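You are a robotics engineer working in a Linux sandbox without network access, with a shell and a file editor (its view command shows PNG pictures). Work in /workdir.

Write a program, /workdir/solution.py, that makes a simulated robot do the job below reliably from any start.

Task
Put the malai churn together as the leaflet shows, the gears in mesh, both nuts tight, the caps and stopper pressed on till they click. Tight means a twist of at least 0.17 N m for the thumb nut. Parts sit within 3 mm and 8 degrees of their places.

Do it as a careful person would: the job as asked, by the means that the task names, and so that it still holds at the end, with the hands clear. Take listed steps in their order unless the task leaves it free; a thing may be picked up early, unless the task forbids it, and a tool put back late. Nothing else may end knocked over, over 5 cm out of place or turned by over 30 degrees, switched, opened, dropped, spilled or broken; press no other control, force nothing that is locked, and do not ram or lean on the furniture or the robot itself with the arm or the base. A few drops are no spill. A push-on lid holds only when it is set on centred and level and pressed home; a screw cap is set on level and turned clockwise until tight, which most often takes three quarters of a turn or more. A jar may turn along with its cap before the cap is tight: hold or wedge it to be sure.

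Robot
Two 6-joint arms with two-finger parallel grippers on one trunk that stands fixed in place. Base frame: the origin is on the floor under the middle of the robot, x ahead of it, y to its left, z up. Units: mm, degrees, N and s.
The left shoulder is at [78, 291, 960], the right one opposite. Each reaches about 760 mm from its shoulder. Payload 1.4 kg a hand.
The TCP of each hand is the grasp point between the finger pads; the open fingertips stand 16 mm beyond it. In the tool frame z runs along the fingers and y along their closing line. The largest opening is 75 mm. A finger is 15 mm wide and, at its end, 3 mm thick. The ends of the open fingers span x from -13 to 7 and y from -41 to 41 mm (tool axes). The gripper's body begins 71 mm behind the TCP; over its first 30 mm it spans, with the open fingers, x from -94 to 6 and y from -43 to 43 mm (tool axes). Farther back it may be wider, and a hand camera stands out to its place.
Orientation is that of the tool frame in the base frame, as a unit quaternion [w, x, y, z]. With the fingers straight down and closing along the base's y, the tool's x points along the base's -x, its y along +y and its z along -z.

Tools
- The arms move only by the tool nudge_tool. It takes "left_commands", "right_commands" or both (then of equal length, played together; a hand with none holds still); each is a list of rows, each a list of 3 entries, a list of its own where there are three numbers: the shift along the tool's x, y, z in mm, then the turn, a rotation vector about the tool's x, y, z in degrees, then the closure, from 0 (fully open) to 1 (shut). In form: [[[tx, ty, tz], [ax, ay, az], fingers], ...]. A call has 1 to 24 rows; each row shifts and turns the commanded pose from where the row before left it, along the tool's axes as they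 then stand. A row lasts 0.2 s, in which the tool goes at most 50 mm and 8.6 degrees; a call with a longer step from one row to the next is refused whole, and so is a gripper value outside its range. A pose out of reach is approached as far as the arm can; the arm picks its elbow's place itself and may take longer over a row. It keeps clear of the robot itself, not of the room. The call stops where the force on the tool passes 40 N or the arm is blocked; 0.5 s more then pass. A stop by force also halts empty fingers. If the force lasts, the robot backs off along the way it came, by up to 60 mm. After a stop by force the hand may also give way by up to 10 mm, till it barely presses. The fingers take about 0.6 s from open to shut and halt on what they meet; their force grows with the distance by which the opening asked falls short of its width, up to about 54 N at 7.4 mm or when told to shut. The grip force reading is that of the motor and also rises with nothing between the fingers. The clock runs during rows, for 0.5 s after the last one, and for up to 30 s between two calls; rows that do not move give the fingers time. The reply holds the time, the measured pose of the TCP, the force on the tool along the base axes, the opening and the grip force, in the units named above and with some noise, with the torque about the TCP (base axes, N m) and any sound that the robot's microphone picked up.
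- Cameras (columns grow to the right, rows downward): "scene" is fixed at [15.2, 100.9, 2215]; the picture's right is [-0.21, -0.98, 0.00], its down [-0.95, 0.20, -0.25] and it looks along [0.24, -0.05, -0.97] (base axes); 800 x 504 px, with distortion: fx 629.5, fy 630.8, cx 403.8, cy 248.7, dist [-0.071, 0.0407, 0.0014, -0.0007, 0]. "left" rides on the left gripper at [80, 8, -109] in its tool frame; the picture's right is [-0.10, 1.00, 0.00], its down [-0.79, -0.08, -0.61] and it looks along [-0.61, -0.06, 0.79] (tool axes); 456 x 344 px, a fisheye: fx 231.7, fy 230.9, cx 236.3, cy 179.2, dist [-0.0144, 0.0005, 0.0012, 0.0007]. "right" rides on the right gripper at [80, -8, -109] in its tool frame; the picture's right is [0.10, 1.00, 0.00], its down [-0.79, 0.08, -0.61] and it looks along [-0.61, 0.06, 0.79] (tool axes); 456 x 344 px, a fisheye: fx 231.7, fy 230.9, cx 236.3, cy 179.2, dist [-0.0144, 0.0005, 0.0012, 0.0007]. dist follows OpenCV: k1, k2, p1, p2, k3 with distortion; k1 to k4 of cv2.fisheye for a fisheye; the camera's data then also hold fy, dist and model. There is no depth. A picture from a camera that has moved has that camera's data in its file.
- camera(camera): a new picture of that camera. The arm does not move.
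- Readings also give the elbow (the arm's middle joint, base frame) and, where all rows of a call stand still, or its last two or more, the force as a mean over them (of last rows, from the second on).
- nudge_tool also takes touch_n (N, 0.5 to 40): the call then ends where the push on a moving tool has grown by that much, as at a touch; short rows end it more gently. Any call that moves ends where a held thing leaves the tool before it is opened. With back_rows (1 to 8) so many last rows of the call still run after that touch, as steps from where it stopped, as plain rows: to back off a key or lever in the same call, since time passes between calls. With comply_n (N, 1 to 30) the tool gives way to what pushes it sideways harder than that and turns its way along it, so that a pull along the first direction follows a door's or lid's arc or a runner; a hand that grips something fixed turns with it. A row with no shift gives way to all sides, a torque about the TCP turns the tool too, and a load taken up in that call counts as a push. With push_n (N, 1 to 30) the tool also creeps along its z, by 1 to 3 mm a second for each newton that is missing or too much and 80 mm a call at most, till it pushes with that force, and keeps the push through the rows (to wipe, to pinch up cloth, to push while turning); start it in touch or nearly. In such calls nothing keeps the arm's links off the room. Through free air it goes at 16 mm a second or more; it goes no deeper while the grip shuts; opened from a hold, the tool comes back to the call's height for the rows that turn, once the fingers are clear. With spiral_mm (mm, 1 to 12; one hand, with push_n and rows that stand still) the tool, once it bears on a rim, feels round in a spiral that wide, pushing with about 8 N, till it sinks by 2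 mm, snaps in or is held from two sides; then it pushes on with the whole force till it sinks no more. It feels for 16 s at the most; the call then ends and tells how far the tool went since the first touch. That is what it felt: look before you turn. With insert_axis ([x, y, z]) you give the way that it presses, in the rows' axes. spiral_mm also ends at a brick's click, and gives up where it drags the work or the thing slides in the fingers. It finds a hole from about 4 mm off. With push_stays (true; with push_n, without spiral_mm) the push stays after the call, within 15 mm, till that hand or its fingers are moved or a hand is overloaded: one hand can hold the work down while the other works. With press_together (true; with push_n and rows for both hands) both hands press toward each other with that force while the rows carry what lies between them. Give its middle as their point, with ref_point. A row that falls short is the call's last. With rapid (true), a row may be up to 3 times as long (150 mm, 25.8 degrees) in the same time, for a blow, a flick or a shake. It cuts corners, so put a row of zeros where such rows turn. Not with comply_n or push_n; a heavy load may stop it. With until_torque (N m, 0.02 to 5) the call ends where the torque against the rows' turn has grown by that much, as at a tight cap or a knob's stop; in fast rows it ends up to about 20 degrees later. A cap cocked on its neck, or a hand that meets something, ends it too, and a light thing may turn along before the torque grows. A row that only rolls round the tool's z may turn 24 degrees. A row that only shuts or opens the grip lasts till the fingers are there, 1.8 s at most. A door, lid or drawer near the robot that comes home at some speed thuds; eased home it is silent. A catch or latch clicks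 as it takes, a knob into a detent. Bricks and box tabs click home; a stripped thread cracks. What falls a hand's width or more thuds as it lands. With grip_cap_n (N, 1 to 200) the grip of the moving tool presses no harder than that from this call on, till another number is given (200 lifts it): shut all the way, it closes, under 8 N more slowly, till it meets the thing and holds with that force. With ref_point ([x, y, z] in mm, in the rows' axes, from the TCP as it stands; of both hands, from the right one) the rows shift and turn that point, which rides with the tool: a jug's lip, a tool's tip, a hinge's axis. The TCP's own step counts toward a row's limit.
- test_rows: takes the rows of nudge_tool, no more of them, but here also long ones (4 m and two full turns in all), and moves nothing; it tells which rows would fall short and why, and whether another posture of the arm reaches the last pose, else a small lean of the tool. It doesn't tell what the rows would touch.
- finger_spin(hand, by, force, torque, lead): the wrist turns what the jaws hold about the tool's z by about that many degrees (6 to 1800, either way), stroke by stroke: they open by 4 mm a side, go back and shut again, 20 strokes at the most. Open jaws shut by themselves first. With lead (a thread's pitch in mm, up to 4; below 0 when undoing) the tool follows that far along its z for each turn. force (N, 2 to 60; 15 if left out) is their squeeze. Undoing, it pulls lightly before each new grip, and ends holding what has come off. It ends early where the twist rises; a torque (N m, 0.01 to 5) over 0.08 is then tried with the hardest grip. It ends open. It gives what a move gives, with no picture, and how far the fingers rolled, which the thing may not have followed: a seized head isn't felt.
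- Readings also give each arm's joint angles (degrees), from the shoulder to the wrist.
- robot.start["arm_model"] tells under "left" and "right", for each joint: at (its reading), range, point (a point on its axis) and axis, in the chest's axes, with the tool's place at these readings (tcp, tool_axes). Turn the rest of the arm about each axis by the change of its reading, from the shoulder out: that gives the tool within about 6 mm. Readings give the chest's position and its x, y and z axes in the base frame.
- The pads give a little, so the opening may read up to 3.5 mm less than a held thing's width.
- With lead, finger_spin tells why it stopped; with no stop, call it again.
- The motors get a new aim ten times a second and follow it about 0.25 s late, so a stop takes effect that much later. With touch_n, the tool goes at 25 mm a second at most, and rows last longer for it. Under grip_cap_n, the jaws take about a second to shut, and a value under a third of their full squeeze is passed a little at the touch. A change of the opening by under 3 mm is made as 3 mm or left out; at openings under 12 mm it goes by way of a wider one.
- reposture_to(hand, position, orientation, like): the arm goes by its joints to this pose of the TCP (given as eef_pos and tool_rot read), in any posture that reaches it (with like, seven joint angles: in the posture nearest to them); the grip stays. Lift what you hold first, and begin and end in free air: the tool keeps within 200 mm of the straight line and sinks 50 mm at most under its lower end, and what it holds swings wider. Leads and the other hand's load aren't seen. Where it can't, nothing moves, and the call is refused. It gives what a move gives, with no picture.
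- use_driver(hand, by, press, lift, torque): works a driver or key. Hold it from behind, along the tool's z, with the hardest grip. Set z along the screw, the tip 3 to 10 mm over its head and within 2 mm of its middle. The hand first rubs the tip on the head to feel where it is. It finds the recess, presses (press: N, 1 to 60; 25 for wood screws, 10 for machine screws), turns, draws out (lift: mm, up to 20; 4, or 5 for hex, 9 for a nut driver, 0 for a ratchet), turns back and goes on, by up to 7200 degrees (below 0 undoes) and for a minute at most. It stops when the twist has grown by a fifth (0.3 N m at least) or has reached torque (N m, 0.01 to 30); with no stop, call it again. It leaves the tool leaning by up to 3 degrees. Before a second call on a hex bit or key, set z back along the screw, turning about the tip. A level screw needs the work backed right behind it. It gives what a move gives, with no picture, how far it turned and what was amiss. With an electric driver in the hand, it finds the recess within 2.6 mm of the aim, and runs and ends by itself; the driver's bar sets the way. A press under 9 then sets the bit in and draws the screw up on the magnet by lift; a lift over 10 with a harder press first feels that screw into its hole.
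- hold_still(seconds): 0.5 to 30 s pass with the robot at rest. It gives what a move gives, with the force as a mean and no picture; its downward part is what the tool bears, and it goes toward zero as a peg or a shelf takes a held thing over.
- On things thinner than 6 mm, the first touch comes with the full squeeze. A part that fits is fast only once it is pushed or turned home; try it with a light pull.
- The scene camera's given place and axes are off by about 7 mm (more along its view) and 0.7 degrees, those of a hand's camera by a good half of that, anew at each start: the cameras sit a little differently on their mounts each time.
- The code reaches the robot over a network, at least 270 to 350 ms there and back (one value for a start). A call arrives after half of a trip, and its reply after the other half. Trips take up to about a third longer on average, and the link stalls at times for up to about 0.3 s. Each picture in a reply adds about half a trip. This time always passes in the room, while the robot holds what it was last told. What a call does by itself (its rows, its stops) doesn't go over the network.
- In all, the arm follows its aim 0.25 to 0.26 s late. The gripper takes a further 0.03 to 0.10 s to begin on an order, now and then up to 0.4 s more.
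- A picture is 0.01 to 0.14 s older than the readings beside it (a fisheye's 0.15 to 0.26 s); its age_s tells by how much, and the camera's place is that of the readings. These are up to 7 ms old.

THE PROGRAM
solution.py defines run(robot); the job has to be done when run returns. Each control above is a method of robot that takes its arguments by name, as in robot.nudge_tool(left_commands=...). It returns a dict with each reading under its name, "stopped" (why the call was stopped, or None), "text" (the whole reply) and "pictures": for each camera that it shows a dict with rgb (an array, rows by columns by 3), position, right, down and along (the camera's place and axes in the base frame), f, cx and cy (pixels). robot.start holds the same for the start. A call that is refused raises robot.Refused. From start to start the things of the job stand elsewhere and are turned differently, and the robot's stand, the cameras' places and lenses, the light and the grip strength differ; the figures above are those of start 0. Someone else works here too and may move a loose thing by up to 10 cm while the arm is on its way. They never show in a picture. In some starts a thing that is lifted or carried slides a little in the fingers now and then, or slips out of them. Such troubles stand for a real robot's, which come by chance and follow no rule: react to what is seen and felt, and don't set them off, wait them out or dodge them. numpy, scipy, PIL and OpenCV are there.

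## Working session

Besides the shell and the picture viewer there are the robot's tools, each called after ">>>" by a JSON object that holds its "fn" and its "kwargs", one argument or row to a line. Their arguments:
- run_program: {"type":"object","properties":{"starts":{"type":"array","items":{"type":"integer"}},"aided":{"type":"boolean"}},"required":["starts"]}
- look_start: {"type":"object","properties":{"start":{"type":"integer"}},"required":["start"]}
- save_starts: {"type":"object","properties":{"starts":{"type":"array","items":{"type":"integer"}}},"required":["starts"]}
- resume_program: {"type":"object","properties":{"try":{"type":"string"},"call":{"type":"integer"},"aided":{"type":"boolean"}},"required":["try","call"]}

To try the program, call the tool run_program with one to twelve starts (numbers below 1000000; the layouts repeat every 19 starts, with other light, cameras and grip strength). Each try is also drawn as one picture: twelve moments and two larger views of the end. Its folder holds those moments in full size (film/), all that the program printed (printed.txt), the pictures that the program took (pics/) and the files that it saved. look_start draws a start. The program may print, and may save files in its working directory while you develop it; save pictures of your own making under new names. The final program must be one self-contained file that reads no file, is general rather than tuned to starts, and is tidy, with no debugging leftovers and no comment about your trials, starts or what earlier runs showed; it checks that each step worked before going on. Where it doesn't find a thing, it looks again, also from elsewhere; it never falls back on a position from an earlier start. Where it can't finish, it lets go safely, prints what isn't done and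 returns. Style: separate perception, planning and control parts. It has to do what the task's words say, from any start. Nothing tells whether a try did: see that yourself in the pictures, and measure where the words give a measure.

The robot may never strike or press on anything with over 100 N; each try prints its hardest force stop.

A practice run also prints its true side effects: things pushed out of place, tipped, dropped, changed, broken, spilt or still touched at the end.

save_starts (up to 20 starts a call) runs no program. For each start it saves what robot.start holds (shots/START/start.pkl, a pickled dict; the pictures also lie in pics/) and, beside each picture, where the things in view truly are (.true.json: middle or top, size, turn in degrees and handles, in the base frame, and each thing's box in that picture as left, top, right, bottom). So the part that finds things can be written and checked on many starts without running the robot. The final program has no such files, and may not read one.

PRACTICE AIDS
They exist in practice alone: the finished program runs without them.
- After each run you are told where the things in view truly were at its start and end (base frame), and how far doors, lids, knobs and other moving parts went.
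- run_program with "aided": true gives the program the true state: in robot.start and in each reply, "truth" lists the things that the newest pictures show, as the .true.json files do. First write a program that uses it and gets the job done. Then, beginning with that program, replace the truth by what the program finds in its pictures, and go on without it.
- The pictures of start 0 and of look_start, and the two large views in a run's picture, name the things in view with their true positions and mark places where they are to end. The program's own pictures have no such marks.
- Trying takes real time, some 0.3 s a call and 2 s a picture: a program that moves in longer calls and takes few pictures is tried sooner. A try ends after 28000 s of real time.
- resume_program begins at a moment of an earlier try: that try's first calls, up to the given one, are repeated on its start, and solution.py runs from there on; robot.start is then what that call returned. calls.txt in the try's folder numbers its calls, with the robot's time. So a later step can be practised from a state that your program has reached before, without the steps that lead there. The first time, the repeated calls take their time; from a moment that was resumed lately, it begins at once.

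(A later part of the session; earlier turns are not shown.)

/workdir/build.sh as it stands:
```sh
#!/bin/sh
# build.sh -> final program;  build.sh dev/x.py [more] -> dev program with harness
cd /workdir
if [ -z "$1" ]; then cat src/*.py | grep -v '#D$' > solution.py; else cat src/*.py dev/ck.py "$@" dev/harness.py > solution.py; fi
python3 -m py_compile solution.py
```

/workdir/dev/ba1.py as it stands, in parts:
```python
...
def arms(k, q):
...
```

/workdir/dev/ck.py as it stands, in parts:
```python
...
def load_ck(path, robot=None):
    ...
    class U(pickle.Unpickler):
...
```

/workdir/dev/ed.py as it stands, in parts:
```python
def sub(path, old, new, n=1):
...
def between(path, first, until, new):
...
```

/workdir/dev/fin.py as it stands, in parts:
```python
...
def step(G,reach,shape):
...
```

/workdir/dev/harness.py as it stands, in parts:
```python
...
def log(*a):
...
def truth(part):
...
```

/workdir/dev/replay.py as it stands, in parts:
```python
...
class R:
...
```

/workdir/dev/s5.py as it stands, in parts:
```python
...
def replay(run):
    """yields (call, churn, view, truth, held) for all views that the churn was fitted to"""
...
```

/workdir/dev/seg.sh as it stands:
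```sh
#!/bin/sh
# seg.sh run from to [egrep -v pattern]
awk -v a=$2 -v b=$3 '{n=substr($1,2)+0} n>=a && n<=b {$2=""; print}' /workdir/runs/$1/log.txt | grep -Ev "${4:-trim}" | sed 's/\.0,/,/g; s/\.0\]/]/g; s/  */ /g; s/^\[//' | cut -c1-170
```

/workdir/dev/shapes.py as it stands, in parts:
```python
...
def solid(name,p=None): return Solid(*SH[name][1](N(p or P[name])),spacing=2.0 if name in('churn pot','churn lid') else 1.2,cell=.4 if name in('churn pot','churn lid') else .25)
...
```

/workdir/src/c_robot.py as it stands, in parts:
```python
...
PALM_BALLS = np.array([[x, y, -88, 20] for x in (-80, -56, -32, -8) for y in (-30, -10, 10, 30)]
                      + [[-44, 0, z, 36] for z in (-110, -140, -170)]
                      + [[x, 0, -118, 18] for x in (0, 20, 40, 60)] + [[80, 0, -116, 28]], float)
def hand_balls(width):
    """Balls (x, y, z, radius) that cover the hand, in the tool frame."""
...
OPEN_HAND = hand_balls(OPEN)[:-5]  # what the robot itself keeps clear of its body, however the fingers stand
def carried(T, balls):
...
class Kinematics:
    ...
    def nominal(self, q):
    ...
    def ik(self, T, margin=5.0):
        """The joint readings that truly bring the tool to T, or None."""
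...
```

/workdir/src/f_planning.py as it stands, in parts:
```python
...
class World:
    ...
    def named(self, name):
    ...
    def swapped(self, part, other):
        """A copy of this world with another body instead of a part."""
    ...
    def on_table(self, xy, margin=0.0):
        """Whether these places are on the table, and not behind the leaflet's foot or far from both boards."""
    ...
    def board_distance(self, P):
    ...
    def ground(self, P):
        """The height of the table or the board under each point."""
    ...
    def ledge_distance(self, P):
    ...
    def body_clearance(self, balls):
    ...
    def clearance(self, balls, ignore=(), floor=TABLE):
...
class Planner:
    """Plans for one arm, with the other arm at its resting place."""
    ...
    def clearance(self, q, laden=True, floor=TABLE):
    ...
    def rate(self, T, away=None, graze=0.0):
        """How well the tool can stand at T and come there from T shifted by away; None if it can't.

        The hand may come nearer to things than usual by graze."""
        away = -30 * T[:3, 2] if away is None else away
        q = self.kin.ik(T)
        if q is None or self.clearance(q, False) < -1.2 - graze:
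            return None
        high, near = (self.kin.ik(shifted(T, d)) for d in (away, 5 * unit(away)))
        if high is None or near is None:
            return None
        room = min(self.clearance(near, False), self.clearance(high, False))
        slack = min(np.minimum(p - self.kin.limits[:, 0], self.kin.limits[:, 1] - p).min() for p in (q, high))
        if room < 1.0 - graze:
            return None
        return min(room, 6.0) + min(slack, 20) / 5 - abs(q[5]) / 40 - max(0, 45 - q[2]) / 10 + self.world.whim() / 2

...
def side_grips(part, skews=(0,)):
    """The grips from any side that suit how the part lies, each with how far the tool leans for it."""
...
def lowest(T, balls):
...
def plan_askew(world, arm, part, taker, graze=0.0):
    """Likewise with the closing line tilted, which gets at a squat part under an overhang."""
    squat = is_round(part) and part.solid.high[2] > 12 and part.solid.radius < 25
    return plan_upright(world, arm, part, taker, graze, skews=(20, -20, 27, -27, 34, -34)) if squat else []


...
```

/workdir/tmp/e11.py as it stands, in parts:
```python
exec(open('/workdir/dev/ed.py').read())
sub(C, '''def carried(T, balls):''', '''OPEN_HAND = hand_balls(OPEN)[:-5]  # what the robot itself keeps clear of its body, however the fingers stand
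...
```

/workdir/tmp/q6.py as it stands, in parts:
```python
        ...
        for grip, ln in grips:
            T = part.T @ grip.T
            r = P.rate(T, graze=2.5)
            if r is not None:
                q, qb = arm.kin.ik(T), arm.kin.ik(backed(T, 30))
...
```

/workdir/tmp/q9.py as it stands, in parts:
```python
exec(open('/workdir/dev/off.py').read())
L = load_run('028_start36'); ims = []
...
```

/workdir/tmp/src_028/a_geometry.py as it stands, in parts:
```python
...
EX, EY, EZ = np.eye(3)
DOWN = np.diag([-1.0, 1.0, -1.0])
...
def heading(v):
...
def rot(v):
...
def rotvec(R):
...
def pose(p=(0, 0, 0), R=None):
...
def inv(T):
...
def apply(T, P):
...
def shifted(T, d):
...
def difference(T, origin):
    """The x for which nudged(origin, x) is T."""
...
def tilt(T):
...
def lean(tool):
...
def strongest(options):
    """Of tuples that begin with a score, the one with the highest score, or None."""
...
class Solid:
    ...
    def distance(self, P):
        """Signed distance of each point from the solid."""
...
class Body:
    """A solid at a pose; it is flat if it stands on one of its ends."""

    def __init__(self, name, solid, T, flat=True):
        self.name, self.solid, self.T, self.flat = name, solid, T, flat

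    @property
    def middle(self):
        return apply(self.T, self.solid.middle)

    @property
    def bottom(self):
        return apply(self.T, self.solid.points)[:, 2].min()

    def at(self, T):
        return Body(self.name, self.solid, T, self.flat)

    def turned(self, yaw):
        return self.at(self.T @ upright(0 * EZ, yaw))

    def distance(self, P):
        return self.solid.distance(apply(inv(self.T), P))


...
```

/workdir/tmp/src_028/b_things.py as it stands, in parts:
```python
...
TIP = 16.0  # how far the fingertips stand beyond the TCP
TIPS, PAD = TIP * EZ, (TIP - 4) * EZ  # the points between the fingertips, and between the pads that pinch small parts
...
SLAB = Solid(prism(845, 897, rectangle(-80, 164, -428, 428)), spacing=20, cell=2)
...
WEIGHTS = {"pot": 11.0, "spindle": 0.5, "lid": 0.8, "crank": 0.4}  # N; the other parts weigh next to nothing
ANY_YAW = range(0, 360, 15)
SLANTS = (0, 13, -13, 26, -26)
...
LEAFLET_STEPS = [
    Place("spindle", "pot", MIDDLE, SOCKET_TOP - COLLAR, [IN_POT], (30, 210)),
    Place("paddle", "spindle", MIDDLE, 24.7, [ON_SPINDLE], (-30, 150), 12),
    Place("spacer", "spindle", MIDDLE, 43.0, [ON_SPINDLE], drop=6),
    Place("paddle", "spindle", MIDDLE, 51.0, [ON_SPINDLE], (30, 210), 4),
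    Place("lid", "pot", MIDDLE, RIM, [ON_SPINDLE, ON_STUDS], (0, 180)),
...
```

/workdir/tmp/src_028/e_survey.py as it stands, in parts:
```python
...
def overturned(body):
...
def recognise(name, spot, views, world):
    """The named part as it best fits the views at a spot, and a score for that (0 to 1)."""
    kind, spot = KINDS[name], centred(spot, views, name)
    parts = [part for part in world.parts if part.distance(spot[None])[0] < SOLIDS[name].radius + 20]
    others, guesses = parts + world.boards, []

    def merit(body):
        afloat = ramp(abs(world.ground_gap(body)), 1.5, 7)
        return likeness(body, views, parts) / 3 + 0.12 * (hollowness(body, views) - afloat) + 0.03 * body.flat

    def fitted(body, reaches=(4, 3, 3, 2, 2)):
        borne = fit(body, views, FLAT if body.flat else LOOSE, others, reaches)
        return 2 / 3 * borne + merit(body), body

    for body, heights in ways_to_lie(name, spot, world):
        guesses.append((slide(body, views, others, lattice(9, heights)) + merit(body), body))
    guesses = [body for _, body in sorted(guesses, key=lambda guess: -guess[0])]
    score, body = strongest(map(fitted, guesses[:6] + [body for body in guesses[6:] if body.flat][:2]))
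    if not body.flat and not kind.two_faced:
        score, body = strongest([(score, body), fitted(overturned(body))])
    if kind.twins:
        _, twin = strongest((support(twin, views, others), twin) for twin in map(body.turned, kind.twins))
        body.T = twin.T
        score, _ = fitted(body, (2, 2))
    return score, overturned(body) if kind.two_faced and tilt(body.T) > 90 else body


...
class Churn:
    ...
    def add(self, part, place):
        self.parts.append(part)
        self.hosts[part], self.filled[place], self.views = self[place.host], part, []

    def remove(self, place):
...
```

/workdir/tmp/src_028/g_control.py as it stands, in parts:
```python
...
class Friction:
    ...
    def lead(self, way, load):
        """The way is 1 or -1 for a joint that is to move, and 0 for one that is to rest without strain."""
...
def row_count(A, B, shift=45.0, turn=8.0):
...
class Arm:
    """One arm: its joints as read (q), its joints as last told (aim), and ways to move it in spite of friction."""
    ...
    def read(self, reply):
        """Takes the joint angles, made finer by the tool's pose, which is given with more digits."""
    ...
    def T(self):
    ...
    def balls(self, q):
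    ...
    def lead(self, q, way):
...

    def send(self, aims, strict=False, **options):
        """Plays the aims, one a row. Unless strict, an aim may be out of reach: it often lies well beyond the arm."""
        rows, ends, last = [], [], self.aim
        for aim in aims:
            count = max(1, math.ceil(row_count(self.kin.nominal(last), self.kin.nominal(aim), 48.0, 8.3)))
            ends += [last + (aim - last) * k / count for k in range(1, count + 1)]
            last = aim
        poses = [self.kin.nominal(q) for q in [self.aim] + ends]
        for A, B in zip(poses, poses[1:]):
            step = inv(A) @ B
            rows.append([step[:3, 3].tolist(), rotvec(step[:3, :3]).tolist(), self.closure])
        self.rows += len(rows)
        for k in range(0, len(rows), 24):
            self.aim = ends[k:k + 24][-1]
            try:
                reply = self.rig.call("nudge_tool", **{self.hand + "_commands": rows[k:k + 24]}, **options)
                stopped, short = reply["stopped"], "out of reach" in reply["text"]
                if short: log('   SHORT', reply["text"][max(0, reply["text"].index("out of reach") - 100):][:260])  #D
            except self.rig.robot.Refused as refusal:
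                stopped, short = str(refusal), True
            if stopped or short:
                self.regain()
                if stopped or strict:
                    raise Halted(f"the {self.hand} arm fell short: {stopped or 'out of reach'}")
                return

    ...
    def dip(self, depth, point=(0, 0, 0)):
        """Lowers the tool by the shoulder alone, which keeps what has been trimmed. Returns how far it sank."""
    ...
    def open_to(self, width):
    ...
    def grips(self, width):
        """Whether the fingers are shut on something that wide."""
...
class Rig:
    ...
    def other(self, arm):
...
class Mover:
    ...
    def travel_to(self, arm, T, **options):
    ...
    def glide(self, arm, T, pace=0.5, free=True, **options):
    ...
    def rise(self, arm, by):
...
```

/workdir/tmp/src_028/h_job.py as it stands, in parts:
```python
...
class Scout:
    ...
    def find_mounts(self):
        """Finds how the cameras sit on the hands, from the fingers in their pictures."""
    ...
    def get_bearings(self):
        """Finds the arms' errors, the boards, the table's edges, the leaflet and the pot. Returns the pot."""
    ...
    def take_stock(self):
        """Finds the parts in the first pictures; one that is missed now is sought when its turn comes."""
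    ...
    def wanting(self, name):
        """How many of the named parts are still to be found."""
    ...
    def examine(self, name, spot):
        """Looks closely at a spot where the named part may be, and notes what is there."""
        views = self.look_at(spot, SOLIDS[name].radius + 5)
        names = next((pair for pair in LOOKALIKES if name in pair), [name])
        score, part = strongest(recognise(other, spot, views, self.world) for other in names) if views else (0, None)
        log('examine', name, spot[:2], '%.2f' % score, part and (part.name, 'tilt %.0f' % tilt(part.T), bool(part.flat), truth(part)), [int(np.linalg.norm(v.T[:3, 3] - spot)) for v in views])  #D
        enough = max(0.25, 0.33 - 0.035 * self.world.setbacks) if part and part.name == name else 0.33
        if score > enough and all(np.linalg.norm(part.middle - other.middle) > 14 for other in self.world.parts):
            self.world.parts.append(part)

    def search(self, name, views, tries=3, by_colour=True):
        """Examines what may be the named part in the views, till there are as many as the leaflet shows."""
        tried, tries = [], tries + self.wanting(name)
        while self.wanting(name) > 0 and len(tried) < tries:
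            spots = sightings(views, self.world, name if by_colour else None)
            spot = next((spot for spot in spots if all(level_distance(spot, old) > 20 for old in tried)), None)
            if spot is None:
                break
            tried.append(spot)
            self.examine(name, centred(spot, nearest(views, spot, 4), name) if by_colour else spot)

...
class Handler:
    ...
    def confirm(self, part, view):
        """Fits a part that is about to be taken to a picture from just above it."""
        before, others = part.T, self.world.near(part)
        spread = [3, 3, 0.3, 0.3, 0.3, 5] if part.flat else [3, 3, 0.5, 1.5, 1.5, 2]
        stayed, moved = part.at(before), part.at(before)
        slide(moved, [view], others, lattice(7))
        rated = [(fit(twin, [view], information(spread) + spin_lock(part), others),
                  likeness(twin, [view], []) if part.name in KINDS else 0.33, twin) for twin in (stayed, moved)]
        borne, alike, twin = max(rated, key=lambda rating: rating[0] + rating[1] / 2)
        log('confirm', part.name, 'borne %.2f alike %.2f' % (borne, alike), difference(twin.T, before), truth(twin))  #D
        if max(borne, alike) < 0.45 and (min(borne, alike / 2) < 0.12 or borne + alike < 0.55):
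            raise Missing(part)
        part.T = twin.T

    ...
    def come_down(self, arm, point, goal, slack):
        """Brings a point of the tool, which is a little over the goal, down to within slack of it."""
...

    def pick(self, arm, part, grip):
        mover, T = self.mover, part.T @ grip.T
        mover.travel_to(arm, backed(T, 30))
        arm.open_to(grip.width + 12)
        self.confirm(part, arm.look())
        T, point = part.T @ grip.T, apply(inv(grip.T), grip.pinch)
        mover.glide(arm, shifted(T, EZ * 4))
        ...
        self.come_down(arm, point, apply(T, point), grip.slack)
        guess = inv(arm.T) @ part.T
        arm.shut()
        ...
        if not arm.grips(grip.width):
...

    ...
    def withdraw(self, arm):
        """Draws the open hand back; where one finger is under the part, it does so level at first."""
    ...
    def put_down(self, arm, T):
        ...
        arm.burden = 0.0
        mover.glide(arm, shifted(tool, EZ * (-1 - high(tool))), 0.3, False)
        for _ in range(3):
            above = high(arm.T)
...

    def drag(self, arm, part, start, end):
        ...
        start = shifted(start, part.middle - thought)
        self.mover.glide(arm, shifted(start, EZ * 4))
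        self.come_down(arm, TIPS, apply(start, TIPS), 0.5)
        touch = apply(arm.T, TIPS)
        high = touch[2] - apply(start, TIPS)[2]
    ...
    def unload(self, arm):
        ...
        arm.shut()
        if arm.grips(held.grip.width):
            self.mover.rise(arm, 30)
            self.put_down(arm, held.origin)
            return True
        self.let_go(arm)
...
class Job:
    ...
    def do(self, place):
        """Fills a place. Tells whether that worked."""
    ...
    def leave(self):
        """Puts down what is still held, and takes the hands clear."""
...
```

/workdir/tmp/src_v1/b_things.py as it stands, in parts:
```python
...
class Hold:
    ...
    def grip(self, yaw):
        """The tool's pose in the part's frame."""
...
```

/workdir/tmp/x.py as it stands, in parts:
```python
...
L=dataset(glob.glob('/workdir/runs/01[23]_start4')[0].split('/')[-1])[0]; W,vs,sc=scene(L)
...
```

```bash
cd /workdir && cat > tmp/e12.py <<'EOF'
exec(open('/workdir/dev/ed.py').read())
# phantoms
sub(A, '''    """A solid at a pose; it is flat if it stands on one of its ends."""

    def __init__(self, name, solid, T, flat=True):
        self.name, self.solid, self.T, self.flat = name, solid, T, flat
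''', '''    """A solid at a pose. It is flat if it stands on one of its ends; the score tells how surely it was recognised."""

    score = 1.0

    def __init__(self, name, solid, T, flat=True):
        self.name, self.solid, self.T, self.flat = name, solid, T, flat
''')
sub(S, '''    """The named part as it best fits the views at a spot, and a score for that (0 to 1)."""''',
       '''    """The named part as it best fits the views at a spot."""''')
sub(S, '''    return score, overturned(body) if kind.two_faced and tilt(body.T) > 90 else body
''', '''    body = overturned(body) if kind.two_faced and tilt(body.T) > 90 else body
    body.score = score
    return body
''')
sub(S, '''        self.hosts[part], self.filled[place], self.views = self[place.host], part, []
''', '''        self.hosts[part], self.filled[place], self.views, part.score = self[place.host], part, [], 1.0
''')
between(J, '''        score, part = strongest(recognise(other''', '''    def search(self''', '''        found = [recognise(other, spot, views, self.world) for other in names if views]
        part = max(found, key=lambda part: part.score + 0.08 * (self.wanting(part.name) > 0), default=None)
        log('examine', name, spot[:2], part and ('%.2f' % part.score, part.name, 'tilt %.0f' % tilt(part.T), bool(part.flat), truth(part)), [int(np.linalg.norm(v.T[:3, 3] - spot)) for v in views])  #D
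        if part and part.score > max(0.25, 0.33 - 0.035 * self.world.setbacks * (part.name == name)):
            self.note(part)

    def note(self, part):
        """Adds a part to the world, instead of less sure ones that lie on its spot or are one too many."""
        parts = self.world.parts
        rivals = [other for other in parts if np.linalg.norm(part.middle - other.middle) < 14]
        if all(other.score < part.score for other in rivals):
            parts[:] = [other for other in parts if other not in rivals] + [part]
            weakest = min(self.world.named(part.name), key=lambda other: other.score)
            if self.wanting(part.name) < 0 and weakest.score < 0.45:
                parts.remove(weakest)

''')
# the robot's own rule
between(G, '''    def send(self, aims''', '''        self.rows += len(rows)''', '''    def rows_through(self, poses):
        poses = [self.kin.nominal(self.aim), *poses]
        steps = [inv(A) @ B for A, B in zip(poses, poses[1:])]
        return [[step[:3, 3].tolist(), rotvec(step[:3, :3]).tolist(), self.closure] for step in steps]

    def admits(self, before, q):
        """Whether the robot, by its own rule for keeping clear of its body, lets the arm come in to just over a posture."""
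        aims = [*np.linspace(self.aim, before, 7)[1:], q + self.lead(q, np.clip(2 * (q - before), -1, 1))]
        rows = self.rows_through(shifted(self.kin.nominal(aim), 4 * EZ) for aim in aims)
        return "no clear posture" not in self.rig.robot.test_rows(**{self.hand + "_commands": rows})["text"]

    def send(self, aims, strict=False, **options):
        """Plays the aims, one a row. Unless strict, an aim may be out of reach: it often lies well beyond the arm."""
        ends, last = [], self.aim
        for aim in aims:
            count = max(1, math.ceil(row_count(self.kin.nominal(last), self.kin.nominal(aim), 48.0, 8.3)))
            ends += [last + (aim - last) * k / count for k in range(1, count + 1)]
            last = aim
        rows = self.rows_through(map(self.kin.nominal, ends))
''')
sub(P, '''        if room < 1.0 - graze:
            return None
''', '''        if room < 1.0 - graze or self.world.body_clearance(carried(T, OPEN_HAND)) < 12 and not self.arm.admits(high, q):
            return None
''')
sub(P, 'skews=(20, -20, 27, -27, 34, -34))', 'skews=(20, -20, 27, -27, 34, -34, 38, -38))')
sub(J, '''    def pick(self, arm, part, grip):''', '''    def close_in(self, arm, T, point, slack):
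        """Takes the tool from a little before T to there, with a point of it within slack; if stopped, it draws back."""
        try:
            self.mover.glide(arm, shifted(T, EZ * 4))
            log(' at', difference(arm.T, T), 'lean %.0f' % lean(T), arm.hand, arm.q.round())  #D
            self.come_down(arm, point, apply(T, point), slack)
        except Halted:
            self.withdraw(arm)
            raise

    def pick(self, arm, part, grip):''')
between(J, '''        T, point = part.T @ grip.T, apply(inv(grip.T), grip.pinch)''', '''        guess = inv(arm.T) @ part.T''', '''        T = part.T @ grip.T
        self.close_in(arm, T, apply(inv(grip.T), grip.pinch), grip.slack)
''')
sub(J, '''        self.mover.glide(arm, shifted(start, EZ * 4))
        self.come_down(arm, TIPS, apply(start, TIPS), 0.5)
''', '''        self.close_in(arm, start, TIPS, 0.5)
''')
# putting down
sub(J, '''        mover.glide(arm, shifted(tool, EZ * (-1 - high(tool))), 0.3, False)
''', '''        with contextlib.suppress(Halted):
            mover.glide(arm, shifted(tool, EZ * (-1 - high(tool))), 0.3, False)
''')
sub(J, '''        if arm.grips(held.grip.width):
            self.mover.rise(arm, 30)
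''', '''        if arm.grips(held.grip.width):
            arm.burden = WEIGHTS.get(held.body.name, 0.0)
            self.mover.rise(arm, 30)
''')
sub(J, '''        if max(borne, alike) < 0.45 and (min(borne, alike / 2) < 0.12 or borne + alike < 0.55):''', '''        if borne < 0.3 and borne + alike < 0.55:''')
EOF
python3 tmp/e12.py && grep -n "recognise" src/*.py dev/*.py | cut -c1-120; cat dev/replay.py; grep -n "force\|Stopped\|stopped\|TROUBLE" runs/028_start30/log.txt | grep -v "dip\|press\|lower\|DOWN\|PRESSED\|wiggled" | cut -c1-250 | head; dev/seg.sh 028_start30 175 215 "xxxx" | cut -c1-200 | head -40
```

```text
src/a_geometry.py:248:    """A solid at a pose. It is flat if it stands on one of its ends; the score tells how surely i
src/e_survey.py:231:def recognise(name, spot, views, world):
src/h_job.py:101:        found = [recognise(other, spot, views, self.world) for other in names if views]
dev/mkw.py:7:            s,b=recognise(n,c,nearest(L['views'],c,3),W)
dev/r3.py:11:        s,b=recognise(n,c+[3,-2,0],V,W); dt=time.time()-t0
dev/r3.py:12:        alt=[recognise(m,c+[3,-2,0],V,W)[0] for m in GROUP.get(n,[])]
dev/t6.py:6:    V=nearest(L['views'],c,3); s,b=recognise(name,c,V,W); print(s,b.middle,tilt(b.T),[int(np.linalg.norm(v.T
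dev/u4.py:1:# re-run all examines of logged runs with the present recogniser
dev/u4.py:15:        names=next((p for p in LOOKALIKES if m[2] in p),[m[2]]); res=sorted((recognise(k,spot,V,W) for k in
dev/u6.py:7:s,b=recognise(name,spot,V,W); print(s,b.middle,tilt(b.T),b.flat,W.ledge_distance(b.middle[None]),W.ground(b.
"""smoke test: feeds solution.py the logged replies of a run, whatever it asks"""
import sys, os, glob, pickle, cv2, types
d=glob.glob('/workdir/runs/'+sys.argv[1]+'*')[0]; L=pickle.load(open(d+'/log.pkl','rb'))
files=sorted((f for f in glob.glob(d+'/pics/*.png') if not f.split('/')[-1].startswith('000')), key=lambda f:int(f.split('/')[-1].split('_')[0]))
class Done(BaseException): pass
class R:
    class Refused(Exception): pass
    start=L['start']; k=0; p=0
    def __getattr__(s,name):
        def f(**kw):
            if R.k>=len(L['calls']) or L['calls'][R.k][0]!=name: raise Done()
            r=dict(L['calls'][R.k][2]); r.setdefault('text',''); R.k+=1
            if name=='camera':
                r['pictures']={c:dict(p,rgb=cv2.imread(files[R.p])[...,::-1].copy()) for c,p in r['pictures'].items()}; R.p+=1
            return r
        return f
os.makedirs('/workdir/tmp/replay',exist_ok=True); os.chdir('/workdir/tmp/replay')
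m=types.ModuleType('solution'); sys.modules['solution']=m; exec(compile(open('/workdir/solution.py').read(),'solution.py','exec'),m.__dict__)
try: m.run(R())
except Done: print('replayed',R.k,'of',len(L['calls']))
33:[165 36s]    !! stopped in row 4 (left hand): the force on the tool passed its limit at 40 N (the readings are from after the stop); the commanded pose is now the measured one None
35:[166 36s] TROUBLE the left arm fell short: stopped in row 4 (left hand): the force on the tool passed its limit at 40 N (the readings are from after the stop); the commanded pose is now the measured one ck_166 rss 286
194 regained [-0. -0.01 0.01 0.01 0. -0. ]
211 FOUND CHURN 0.62 TRUE [453, 38, 792] yaw 144 tilt 0 err [-1. 0.1 0.5]
211 POT [451.67 38.18 740.39] ('left', array([410., 0., 740.]))
212 regained [-0.03 0.04 -0.04 -0.1 0.02 -0.12]
215 confirm pot borne 0.65 alike 0.33 [ 0.6 -0.49 -0.08 -0.01 -0.07 -0.28] TRUE [453, 38, 792] yaw 144 tilt 0 err [-0.4 -0.4 0.5]
```

```bash
cd /workdir && python3 - <<'EOF'
s=open('dev/replay.py').read()
s=s.replace("            if R.k>=len(L['calls'])", "            if name=='test_rows' and (R.k>=len(L['calls']) or L['calls'][R.k][0]!=name): return dict(text='',stopped=None)\n            if R.k>=len(L['calls'])")
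open('dev/replay.py','w').write(s)
EOF
./build.sh dev/none.py && timeout 500 python3 dev/replay.py 025_start16; tail -4 tmp/replay/log.txt | cut -c1-200; grep "=====" runs/028_start17/log.txt runs/028_start36/log.txt | grep "cap"; grep -n "^\[92[0-9]\|^\[93[0-4]" runs/028_start17/log.txt | cut -c1-200; sed -n '925,930p' runs/028_start17/calls.txt | cut -c1-150
```

```text
replayed 268 of 959
[260 40s] confirm paddle borne 0.66 alike 0.75 [-0.71 -0.72 -0.22 -1.25  0.9   0.13] TRUE [510.0, 174.0, 756.0] yaw -108 tilt 9 err [ 0.1 -0.9 -0.2]
[261 40s]  at [-1.22  1.05  3.8   0.25  0.27 -0.03] lean 1 left [ 21.  57.  69.  53.  90. -72.]
[263 40s]    trim [ 2.43 -1.43] [-0.65 -0.15  0.  ] [-0.41 -0.17  0.02] [-0.01 -0.02 -0.  ] [1.99 1.88 1.2 ]
[267 40s]  closed [ 0.28  0.47  0.31 -0.04  0.03 -0.06] 33.5 21.8
runs/028_start17/log.txt:[927 74s] ===== spindle cap ck_927 rss 298 wall 2386
runs/028_start36/log.txt:[1109 119s] ===== spindle cap ck_1109 rss 360 wall 2732
761:[920 73s]    trim [1.19 1.41] [-0.4  -0.01 -0.  ] [-0.35  0.01  0.  ] [-0.01 -0.01  0.01] [1.75 1.49 1.2 ]
762:[921 73s]  held 0.75 [-0.05  0.04  0.11 -0.06 -0.06 -0.04] TRUE [290.0, 50.0, 882.0] yaw 128 tilt 1 err [-0.7 -0.   0.7]
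763:[921 73s]  pot 0.64 [ 0.42 -0.19 -0.11 -0.05 -0.12 -0.07] [288.89  48.33 740.2 ]
764:[921 73s]  lid [-0.06  0.03 85.46 -0.05  0.06  0.03]
765:[921 73s]  spindle yaw -152.1 top [0.15 0.77] [0. 0.] t 0 err [-1.3 -1.2  0.3]
766:[921 73s]  hover gap 7.1 miss [0.24 0.31] turn [-0.73 -0.53 -1.54]
767:[922 73s]  dip to 5.7 of 5.0 [-1.2 -2.2  1.7]
768:[923 73s]  lower 23.4 21.2 [7.1 4.9 1.4]
769:[923 73s]  DOWN [ 0.39 -0.92  0.18  0.24 -0.01  0.25] [7.1 4.9 1.4]
770:[927 74s]  pot 0.64 [-0.65 -0.61 -0.41 -0.14  0.19  0.07] [288.37  47.64 739.76]
771:[927 74s]  lid [ 0.   -0.   85.49 -0.    0.01  0.04]
772:[927 74s]  spindle yaw -152.3 top [ 0.33 -0.08] [0. 0.] t 1 err [-1.6 -1.1 -0.1]
773:[927 74s] CHECK gear 1 0.73 0.72 [ 0.14 -0.15] [-0.26  0.01  1.15 -0.42  1.02 -0.48] TRUE [290.0, 49.0, 848.0] yaw 126 tilt 0 err [-1.6 -1.   0.1]
774:[927 74s] PLACED gear  TRUE [290.0, 49.0, 848.0] yaw 126 tilt 0 err [-1.6 -1.   0.1]
775:[927 74s] ===== spindle cap ck_927 rss 298 wall 2386
776:[927 101s] RESTAGE spindle cap tilt 0 -> 5 score 4.6 [ 360.49 -120.43  750.69] cost 7.4 graze 0.5
777:[932 102s] confirm spindle cap borne 0.63 alike 0.83 [-2.29 -1.7   0.   -0.01  0.04  0.  ] TRUE [167.0, -162.0, 747.0] yaw -100 tilt 0 err [-2.9 -0.8  0.5]
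778:[933 102s]    SHORT angles: [42.7, 39.4, 0.0, 113.7, 59.3, 73.3, -34.8]
782:[934 102s]  regained [-0.08 -0.07  0.18 -0.24  0.01  0.  ]
783:[934 102s] TROUBLE the right arm fell short: out of reach ck_934 rss 298
784:[934 128s] RESTAGE spindle cap tilt 0 -> 10 score 5.5 [ 360.63 -121.14  751.37] cost 7.4 graze 0.5
925 1815.0 s nudge_tool
926 1817.5 s nudge_tool
927 1817.8 s camera
928 1849.8 s nudge_tool
929 1854.1 s nudge_tool
930 1856.3 s nudge_tool
```

```bash
cd /workdir && cat > dev/x2.py <<'EOF'
def run(robot):
    ck = {17: '/workdir/runs/028_start17/ck_927.pkl', 36: '/workdir/runs/028_start36/ck_1109.pkl'}[WHICH]
    job = load_ck(ck, robot)
    try:
        for place in LEAFLET_STEPS[12:]:
            if not job.do(place): break
    finally:
        job.leave()
EOF
echo "WHICH = 17" > dev/which.py; ./build.sh dev/which.py dev/x2.py
```

```text
(no output)
```

>>> {"fn": "resume_program", "kwargs": {
  "try": "028_start17",
  "call": 927,
  "aided": true
}}

```text
start 17: the program ran to its end; ended at 2485 s after 218 calls; force stops 0; side effects: none; picture: runs/031_start17/film.png
truly, at the start (base frame, mm): churn pot middle [251.0, 104.0, 792.0], turned -125.0 degrees; churn spindle middle [243.0, 377.0, 810.0], turned -80.0 degrees; churn paddle middle [188.0, 441.0, 759.0], turned 28.0 degrees; churn paddle middle [233.0, 560.0, 759.0], turned 126.0 degrees; paddle spacer middle [323.0, 348.0, 754.0], turned -94.0 degrees; churn lid middle [388.0, 530.0, 769.0], turned -166.0 degrees; brass bush middle [298.0, -166.0, 757.0], turned 61.0 degrees; small gear middle [331.0, -107.0, 759.0], turned -142.0 degrees; thrust ring middle [245.0, -77.0, 752.0], turned -72.0 degrees; crank gear middle [411.0, -132.0, 771.0], turned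 -139.0 degrees; axle cap middle [418.0, -215.0, 757.0], turned -91.0 degrees; spindle cap middle [167.0, -162.0, 747.0], turned -100.0 degrees; filler stopper middle [305.0, -216.0, 758.0], turned -95.0 degrees; thumb nut middle [257.0, -145.0, 757.0], turned -107.0 degrees; thumb nut middle [456.0, -250.0, 757.0], turned 39.0 degrees; gear board middle [340.0, -153.0, 745.0], turned -95.0 degrees
truly, at the end (base frame, mm): churn pot middle [289.0, 50.0, 792.0], turned -51.0 degrees; churn spindle middle [290.0, 49.0, 806.0], turned -115.0 degrees; churn paddle middle [290.0, 50.0, 806.0], turned -176.0 degrees; churn paddle middle [290.0, 49.0, 780.0], turned -54.0 degrees; paddle spacer middle [290.0, 49.0, 793.0], turned -147.0 degrees; churn lid middle [289.0, 49.0, 844.0], turned 129.0 degrees; brass bush middle [289.0, 49.0, 832.0], turned 36.0 degrees; small gear middle [290.0, 49.0, 848.0], turned 126.0 degrees; thrust ring middle [255.0, 22.0, 838.0], turned -109.0 degrees; crank gear middle [255.0, 21.0, 861.0], turned 130.0 degrees; axle cap middle [418.0, -215.0, 757.0], turned -91.0 degrees; spindle cap middle [167.0, -162.0, 747.0], turned -100.0 degrees; filler stopper middle [318.0, 71.0, 833.0], turned -73.0 degrees; thumb nut middle [335.0, -7.0, 838.0], turned -142.0 degrees; thumb nut middle [244.0, 107.0, 838.0], turned 70.0 degrees; paddle board middle [320.0, 461.0, 754.0], turned -80.0 degrees
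ENOUGH 218
```

```bash
cd /workdir && ls runs | tail -3 && cut -c1-230 runs/031_start17/log.txt | grep -v "trim" | head -70
```

```text
029_start17
030_start17
031_start17
[0 3s] ===== spindle cap ck_0 rss 311 wall 2081
[8 102s] RESTAGE spindle cap tilt 0 -> 15 score -0.3 [ 359.79 -118.07  752.05] cost 8.4 graze 2.5
[11 103s] confirm spindle cap borne 0.61 alike 0.87 [-2.04 -2.78 -0.04 -0.01  0.01  0.  ] TRUE [167.0, -162.0, 747.0] yaw -100 tilt 0 err [-2.6 -1.9  0.5]
[12 103s]    SHORT  angles: [20.4, 34.0, 0.0, 129.7, 49.0, 73.3, 68.6]
right_elbow: [217.1, -242.2, 1179.1]
right hand out of reach, approached as far as the arm can: row 3 (row 3: the arm would meet the robot's body; short by 4.0 mm and 0.0 degrees)
right joints allow a turn ab
[13 103s]  regained [-0.05  0.05  0.   -0.36 -0.03  0.06]
[14 104s] TROUBLE the right arm fell short: out of reach ck_14 rss 362
[56 239s] TROUBLE there is no way to take the spindle cap to its place ck_56 rss 364
[62 240s] examine spindle cap [ 168.55 -166.33] ('0.78', 'spindle cap', 'tilt 0', True, 'TRUE [167.0, -162.0, 747.0] yaw -100 tilt 0 err [-1.8 -0.8  0.5]') [216]
[116 373s] TROUBLE there is no way to take the spindle cap to its place ck_116 rss 372
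[120 373s] examine spindle cap [ 169.74 -165.43] ('0.79', 'spindle cap', 'tilt 0', True, 'TRUE [167.0, -162.0, 747.0] yaw -100 tilt 0 err [-1.9 -1.2  0.5]') [216]
[171 523s] TROUBLE there is no way to take the spindle cap to its place ck_171 rss 376
[175 524s] examine spindle cap [ 168.04 -164.56] ('0.79', 'spindle cap', 'tilt 0', True, 'TRUE [167.0, -162.0, 747.0] yaw -100 tilt 0 err [-2.3 -0.5  0.5]') [216]
[217 667s] TROUBLE there is no way to take the spindle cap to its place ck_217 rss 380
```

```bash
cd /workdir && cat > tmp/q7.py <<'EOF'
exec(open('/workdir/dev/off.py').read())
import time
B = np.array([[-73.7, 39.5, -76.6, 27.7], [81.1, 0, -169, 25.2], [94.2, 53.6, -64.4, -18], [-17.5, 41.8, -75.3, 30]]); B = np.vstack([B, B * [1, -1, 1, 1]])
def own(arm, T):
    b = carried(T, B); return (SLAB.distance(b[:, :3]) - b[:, 3]).min()
Arm.admits = lambda s, before, q: own(s, shifted(s.kin.nominal(q + s.lead(q, np.clip(2 * (q - before), -1, 1))), 4 * EZ)) > 0
job = load_ck('/workdir/runs/028_start17/ck_934.pkl', None)
world = job.world; part = world.named('spindle cap')[0]; world.setbacks = 0
print(part.T[:3, 3], [b.T[:3, 3] for b in world.boards], world.board_distance(part.middle[None]), world.front)
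arm = job.rig.arms[1]
P = apply(part.T, part.solid.points); top = P[P[:, 2] > P[:, 2].max() - 1].mean(0)
shut = Planner(world, arm, 0.0, [part]); res = []
for roll, slant, yaw in itertools.product((0, 15, -15, 30, -30, 45, -45), SLANTS, ANY_YAW):
    R = rot(EZ * yaw) @ rot(EX * roll) @ rot(EY * slant) @ DOWN; T = pose(top - R @ TIPS, R)
    r = shut.rate(T, graze=1.0)
    if r is not None:
        q = arm.kin.ik(T); res.append((r, roll, slant, yaw, lean(T), own(arm, arm.kin.nominal(q)), world.body_clearance(carried(T, OPEN_HAND)), shut.clearance(q), *q))
for r in sorted(res, reverse=True)[:14]: print(np.round(r, 1))
print(len(res))
for dx in (7, 14, 20, 26, 32):
    p = part.at(shifted(part.T, EX * dx)); W = world.swapped(part, p)
    for skews in ((0,), (20, -20), (27, -27), (34, -34)):
        Pl = Planner(W, arm, 30, [p]); grips = list(side_grips(p, skews))
        print(dx, skews, len(grips), [sum(Pl.rate(p.T @ g.T, graze=gz) is not None for g, _ in grips) for gz in (0, 2.5)], end=' | ')
    print()
EOF
time python3 tmp/q7.py
```

```text
[ 164.11 -162.8   740.  ] [array([319.11, 462.26, 740.  ]), array([ 339.37, -153.41,  740.  ])] [31.97] 150.0
[  8.8  45.   13.   60.   46.5  10.    4.5   4.5  29.8  45.2 116.7  57.4  56.9 -48. ]
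[  8.5  45.   26.   30.   50.5  -2.   18.1   2.2  21.6  47.7 118.5  54.6  51.5 -34.3]
[  8.1  45.   26.   45.   50.5  14.   14.5   2.2  28.5  50.8 111.7  62.1  56.7 -41.5]
[  7.5 -45.   13.  300.   46.5  14.    4.5   4.5  25.   45.9 118.1  63.1  76.3  84. ]
[  7.4  30.   26.   45.   38.9   5.3   4.2   4.2  34.   43.1 117.4  54.2  64.8 -26.8]
[  7.3 -45.   26.  300.   50.5  18.    9.5   2.2  17.3  48.7 119.8  61.3  69.1  78.4]
[  6.9  45.   26.   60.   50.5  18.2   9.5   2.2  35.5  53.2 106.6  67.7  62.3 -48. ]
[  6.6 -45.   26.  285.   50.5   7.5   4.5   2.2  10.6  45.7 127.6  54.3  63.1  84.4]
[  6.4 -30.   26.  315.   38.9   9.1   4.2   4.2  22.   40.4 125.2  52.7  72.7  67.5]
[  6.4 -45.   26.  315.   50.5  22.   14.5   2.2  24.2  51.3 113.1  66.7  75.1  72.8]
[  5.8 -45.   26.  330.   50.5   8.2  18.1   2.2  31.2  53.4 107.8  70.6  81.2  67.4]
[  5.1  45.   13.   75.   46.5   9.2   1.7   1.7  36.5  47.6 111.9  63.   62.1 -55.3]
[  4.7 -45.   13.  285.   46.5   9.2   1.7   1.8  18.6  43.2 124.5  58.1  70.3  90.3]
[  2.9  45.  -26.  105.   50.5   8.6  -0.8  -0.8  27.5  41.5 121.3  58.   51.3 -81.6]
16
7 (0,) 1373 [0, 0] | 7 (20, -20) 2448 [0, 0] | 7 (27, -27) 1567 [0, 0] | 7 (34, -34) 1316 [0, 1] | 
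14 (0,) 1373 [0, 0] | 14 (20, -20) 2448 [0, 0] | 14 (27, -27) 1567 [0, 0] | 14 (34, -34) 1316 [0, 2] | 
20 (0,) 1373 [0, 0] | 20 (20, -20) 2448 [0, 0] | 20 (27, -27) 1567 [0, 0] | 20 (34, -34) 1316 [0, 0] | 
26 (0,) 1373 [0, 0] | 26 (20, -20) 2448 [0, 0] | 26 (27, -27) 1567 [0, 0] | 26 (34, -34) 1316 [0, 0] | 
32 (0,) 1373 [0, 0] | 32 (20, -20) 2448 [0, 0] | 32 (27, -27) 1567 [0, 0] | 32 (34, -34) 1316 [0, 0] | 
real	1m9.021s
user	1m8.695s
sys	0m0.226s
```

```bash
cd /workdir && cat > tmp/q8.py <<'EOF'
exec(open('/workdir/dev/off.py').read())
import pickle
L = pickle.load(open('/workdir/runs/031_start17/log.pkl', 'rb'))
job = load_ck('/workdir/runs/031_start17/ck_14.pkl', None); arm = job.rig.arms[1]
B = np.array([[-73.7, 39.5, -76.6, 27.7], [81.1, 0, -169, 25.2], [94.2, 53.6, -64.4, -18], [-17.5, 41.8, -75.3, 30]]); B = np.vstack([B, B * [1, -1, 1, 1]])
def own(T):
    b = carried(T, B); d = SLAB.distance(b[:, :3]) - b[:, 3]; return d.min(), d.argmin()
for s in L['sends']:
    if 10 <= s['call'] <= 13:
        print(s['call'], s['by'], len(s['aims']), 'r0', s['r0'], 'r1', s['r1'], 'goal', s['goal'])
        for a in s['aims']:
            T = arm.kin.nominal(a); print('    ', a, T[:3, 3], own(T), job.world.body_clearance(carried(T, OPEN_HAND)).round(1))
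print(L['calls'][11][2].get('text'))
for k in range(8): print(L['calls'][k][0], L['calls'][k][2].get('text', '')[:200])
EOF
python3 tmp/q8.py 2>&1 | cut -c1-260
```

```text
11 follow 7 r0 [ 19.61  33.07 126.82  52.74  74.04  67.92] r1 [ 20.35  33.99 129.69  48.69  73.28  68.62] goal [ 21.18  34.84 131.69  45.62  73.17  69.58]
     [ 20.57  34.41 128.23  50.45  72.69  69.16] [ 184.4  -158.55  785.62] (np.float64(10.17289414135547), np.int64(7)) 2.1
     [ 20.94  34.84 129.61  48.46  72.47  69.59] [ 179.28 -158.64  780.21] (np.float64(4.935594407699085), np.int64(7)) -1.4
     [ 21.33  35.36 130.94  46.44  72.26  70.04] [ 174.19 -158.77  774.71] (np.float64(-0.2571639931437417), np.int64(7)) -1.6
     [ 21.59  35.71 131.79  45.12  72.13  70.34] [ 170.86 -158.87  771.19] (np.float64(-3.4345425462326986), np.int64(7)) -4.2
     [ 21.73  35.9  132.25  44.4   72.05  70.5 ] [ 169.03 -158.94  769.31] (np.float64(-4.959055956305075), np.int64(7)) -4.9
     [ 21.78  35.97 132.41  44.15  72.02  70.56] [ 168.38 -158.97  768.65] (np.float64(-5.45704616128527), np.int64(7)) -4.9
     [ 21.78  35.97 132.41  44.15  72.02  70.56] [ 168.38 -158.97  768.65] (np.float64(-5.45704616128527), np.int64(7)) -4.9
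13 follow 8 r0 [ 20.35  33.99 129.69  48.69  73.28  68.62] r1 [ 18.71  31.33 124.81  56.4   74.38  67.31] goal [ 18.88  31.15 125.34  56.19  74.08  67.34]
     [ 19.48  32.27 128.07  50.99  74.34  67.42] [ 191.85 -164.3   790.82] (np.float64(15.73684008610919), np.int64(7)) 5.2
     [ 19.14  31.58 127.17  52.64  74.64  67.13] [ 195.25 -165.07  796.28] (np.float64(19.11146214266961), np.int64(7)) 6.8
     [ 18.82  30.96 126.23  54.27  74.81  66.85] [ 198.65 -165.49  801.84] (np.float64(22.491235708689466), np.int64(7)) 8.4
     [ 18.51  30.36 125.26  55.89  74.98  66.58] [ 202.02 -165.92  807.44] (np.float64(25.834186723215318), np.int64(7)) 9.8
     [ 18.31  29.99 124.62  56.94  75.09  66.4 ] [ 204.21 -166.19  811.07] (np.float64(28.010771306453243), np.int64(7)) 10.8
     [ 18.2   29.8  124.27  57.51  75.14  66.31] [ 205.38 -166.35  813.06] (np.float64(29.174228003505746), np.int64(7)) 11.1
     [ 18.16  29.73 124.14  57.71  75.16  66.28] [ 205.79 -166.41  813.77] (np.float64(29.581923754870857), np.int64(7)) 11.1
     [ 18.16  29.73 124.14  57.71  75.16  66.28] [ 205.79 -166.41  813.77] (np.float64(29.581923754870857), np.int64(7)) 11.1
None
test_rows right hand would fall short: row 7 (row 7: the arm would meet the robot's body; short by 14.0 mm and 1.0 degrees; no clear posture reaches the last pose from here; it does with the tool turned by [-9.
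test_rows right hand would fall short: row 7 (row 7: the arm would meet the robot's body; short by 14.0 mm and 1.0 degrees; no clear posture reaches the last pose from here; it does with the tool turned by [-9.
test_rows right hand would fall short: row 7 (row 7: the arm would meet the robot's body; short by 14.0 mm and 1.0 degrees; no clear posture reaches the last pose from here; it does with the tool turned by [-9.
test_rows right hand would fall short: row 7 (row 7: the arm would meet the robot's body; short by 7.0 mm and 0.0 degrees; no clear posture reaches the last pose from here; it does with the tool turned by [-6.0
test_rows right hand would fall short: row 6, 7 (row 6: the arm would meet the robot's body; short by 4.0 mm and 2.0 degrees; no clear posture reaches the last pose from here; it does with the tool turned by [-
test_rows every row is in reach
test_rows right hand would fall short: row 7 (row 7: the arm would meet the robot's body; short by 19.0 mm and 1.0 degrees; no clear posture reaches the last pose from here; it does with the tool turned by [-7.
test_rows every row is in reach
```

```bash
cd /workdir && cat > tmp/q9.py <<'EOF'
exec(open('/workdir/tmp/q7.py').read().split("P = apply(part.T")[0])
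bd = world.boards[1]
print([apply(bd.T, [x, y, 0]).round() for x in (-139, 139) for y in (-124, 124)], [(p.name, p.middle.round()) for p in world.parts if p not in job.churn.parts[1:]], world.wall)
def edge(y):
    xs = np.arange(150, 300.); d = world.board_distance(np.c_[xs, np.full(len(xs), y), np.full(len(xs), 745)]); return xs[np.argmax(d < 10.5)] if (d < 10.5).any() else 230
for r in (28, 22):
  PALM_BALLS[-1, 3] = r
  for y in (-162, -120, -80, -40):
    x = edge(y); p = part.at(pose([x, y, 740])); W = world.swapped(part, p)
    Pl = Planner(W, arm, 28, [p]); out = []
    for th, yaw, h, reach, off in itertools.product(range(34, 56, 2), (0, 10, -10, 180), (7, 9), (3, 6), (0, 3, -3)):
        R = rot(EY * th) @ rot(EZ * yaw) @ DOWN
        T = pose(np.array([x, y, 740 + h]) + R @ [-off, 0, reach - TIP], R); q = arm.kin.ik(T)
        if q is not None:
            o = own(arm, shifted(arm.kin.nominal(q + arm.lead(q, np.array([1, 1, 1, -1, 0, 0.]))), 4 * EZ))
            out.append((min(Pl.clearance(q, False), o - 3), Pl.clearance(q, False), o, th, yaw, h, reach, off, *q))
    print(r, x, y, len(out))
    for o in sorted(out, reverse=True)[:3]: print('    ', np.round(o, 1))
EOF
time python3 tmp/q9.py; grep -h "drag" runs/028*/log.txt | cut -c1-220
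```

```text
[ 164.11 -162.8   740.  ] [array([319.11, 462.26, 740.  ]), array([ 339.37, -153.41,  740.  ])] [31.97] 150.0
[array([ 191., -266.,  740.]), array([211., -19., 740.]), array([ 468., -288.,  740.]), array([488., -41., 740.])] [('pot', array([288.,  48., 792.])), ('holder', array([241., 377., 759.])), ('axle cap', array([ 418., -215.,  758.])), ('spindle cap', array([ 164., -163.,  748.]))] -485.0
28 187.0 -162 396
     [ -3.5  -3.5   6.   36.    0.    9.    3.   -3.   26.1  45.6 115.7  53.   70.9  19.4]
     [ -4.4  -4.4  10.   38.    0.    9.    3.   -3.   25.7  47.5 113.9  55.   70.3  18.6]
     [ -4.5  -4.5   2.4  36.   10.    9.    3.   -3.   27.3  45.8 115.   53.2  70.2  10.5]
28 190.0 -120 396
     [ -2.9  -2.9  10.   36.    0.    9.    3.   -3.   32.4  48.1 109.4  55.2  67.4  25. ]
     [ -4.1  -4.1   8.   34.    0.    9.    3.    0.   32.6  46.9 110.6  53.3  68.2  25.7]
     [ -4.4  -4.4  14.   38.    0.    9.    3.   -3.   32.   49.9 107.6  57.2  66.7  24. ]
28 193.0 -80 396
     [ -2.8  -2.8  10.   34.    0.    9.    3.   -3.   38.   49.3 103.9  55.8  65.6  30.8]
     [ -2.9  -2.9  14.   36.    0.    9.    3.   -3.   37.6  51.1 102.1  57.9  64.7  29.7]
     [ -4.   -4.    2.   34.   10.    9.    3.   -3.   39.   49.7 102.7  56.3  65.1  21.7]
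28 196.0 -40 392
     [-16.1 -16.1  10.   34.  -10.    9.    6.    3.   41.3  53.5  96.1  58.3  64.   43.9]
     [-16.2 -16.2   4.   34.  -10.    9.    6.   -3.   41.9  52.5  97.3  57.9  63.7  44.5]
     [-16.4 -16.4   8.   34.  -10.    9.    6.    0.   41.6  53.   96.7  58.1  63.9  44.2]
22 187.0 -162 396
     [ -2.6  -2.6   2.   34.    0.    9.    3.   -3.   26.4  43.8 117.6  51.   71.4  20.2]
     [ -2.9  -2.9   6.   36.    0.    9.    3.   -3.   26.1  45.6 115.7  53.   70.9  19.4]
     [ -4.   -4.    1.1  34.   10.    9.    3.   -3.   27.7  44.  116.9  51.2  70.8  11.3]
22 190.0 -120 396
     [ -2.5  -2.5   6.   34.    0.    9.    3.   -3.   32.8  46.3 111.3  53.2  68.1  26. ]
     [ -2.9  -2.9  10.   36.    0.    9.    3.   -3.   32.4  48.1 109.4  55.2  67.4  25. ]
     [ -4.   -4.    1.2  34.   10.    9.    3.   -3.   33.9  46.6 110.3  53.5  67.6  17. ]
22 193.0 -80 396
     [ -2.5  -2.5  10.   34.    0.    9.    3.   -3.   38.   49.3 103.9  55.8  65.6  30.8]
     [ -2.9  -2.9  14.   36.    0.    9.    3.   -3.   37.6  51.1 102.1  57.9  64.7  29.7]
     [ -4.   -4.    2.   34.   10.    9.    3.   -3.   39.   49.7 102.7  56.3  65.1  21.7]
22 196.0 -40 392
     [-16.1 -16.1  10.   34.  -10.    9.    6.    3.   41.3  53.5  96.1  58.3  64.   43.9]
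     [-16.2 -16.2   4.   34.  -10.    9.    6.   -3.   41.9  52.5  97.3  57.9  63.7  44.5]
     [-16.4 -16.4   8.   34.  -10.    9.    6.    0.   41.6  53.   96.7  58.1  63.9  44.2]
[408 61s] RESTAGE by dragging ring -0.5756242133083505 [  -0. -110.    0.] lean 15
[424 61s]  drag from [ 3.1  -0.69  1.42] [-2.8  0.4  6.4]
[426 61s]  drag to [-12.48  13.18   0.65] [-2.2  6.   7.5] TRUE [199.0, -461.0, 742.0] yaw -164 tilt 0 err [-2.5 -4.9 -0.3]
real	0m11.780s
user	0m11.787s
sys	0m0.137s
```

```bash
cd /workdir && cat > dev/x3.py <<'EOF'
def run(robot):
    job = Job(robot); job.scout.find_mounts(); job.scout.get_bearings(); job.scout.take_stock()
    world, mover = job.world, job.mover
    CAM = np.array([80, 0, -116.])
    for pitch, roll in ((58, 0), (75, 0), (62, 25)):
        best = None
        for arm in job.rig.arms:
            P = Planner(world, arm)
            for x, y in itertools.product(range(380, 640, 30), range(-450, 451, 30)):
                g = world.ground(np.array([[x, y, 0.]]))[0]
                yaw = heading(np.array([x, y, 0]) - arm.kin.foot)
                R = rot(EZ * yaw) @ rot(EX * roll) @ rot(-EY * pitch) @ DOWN
                T = pose(np.array([x, y, g + 50]) - R @ CAM, R); q = arm.kin.ik(T); q2 = arm.kin.ik(shifted(T, -EZ * 50))
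                if q is None or q2 is None or not world.on_table(np.array([[x, y]]), 40)[0]: continue
                c = min(P.world.clearance(arm.balls(q2), world.boards, 600), world.ledge_distance(np.array([[x, y, 0.]]))[0] - 40)
                c = min(c, 30) - 20 * (g < 745)
                if best is None or c > best[0]: best = (c, arm, T, g)
        if best is None: log('none', pitch, roll); continue
        c, arm, T, g = best
        log('probe', pitch, roll, c, arm.hand, apply(T, CAM), g)
        try:
            mover.travel_to(arm, T); arm.open_to(20)
            for k in range(13):
                arm.dip(4, CAM); U = arm.T
                log('   cam %.1f tip %.1f lean %.1f' % (apply(U, CAM)[2] - g, lowest(U, hand_balls(20)[:-30]) - g, lean(U)), arm.force, -U[2, :3])
            for k in range(2):
                arm.dip(8, CAM); U = arm.T
                log('   cam %.1f tip %.1f lean %.1f' % (apply(U, CAM)[2] - g, lowest(U, hand_balls(20)[:-30]) - g, lean(U)), arm.force, -U[2, :3])
            mover.rise(arm, 60)
        except Trouble as e: log('trouble', e)
    job.leave()
EOF
./build.sh dev/x3.py
```

```text
(no output)
```

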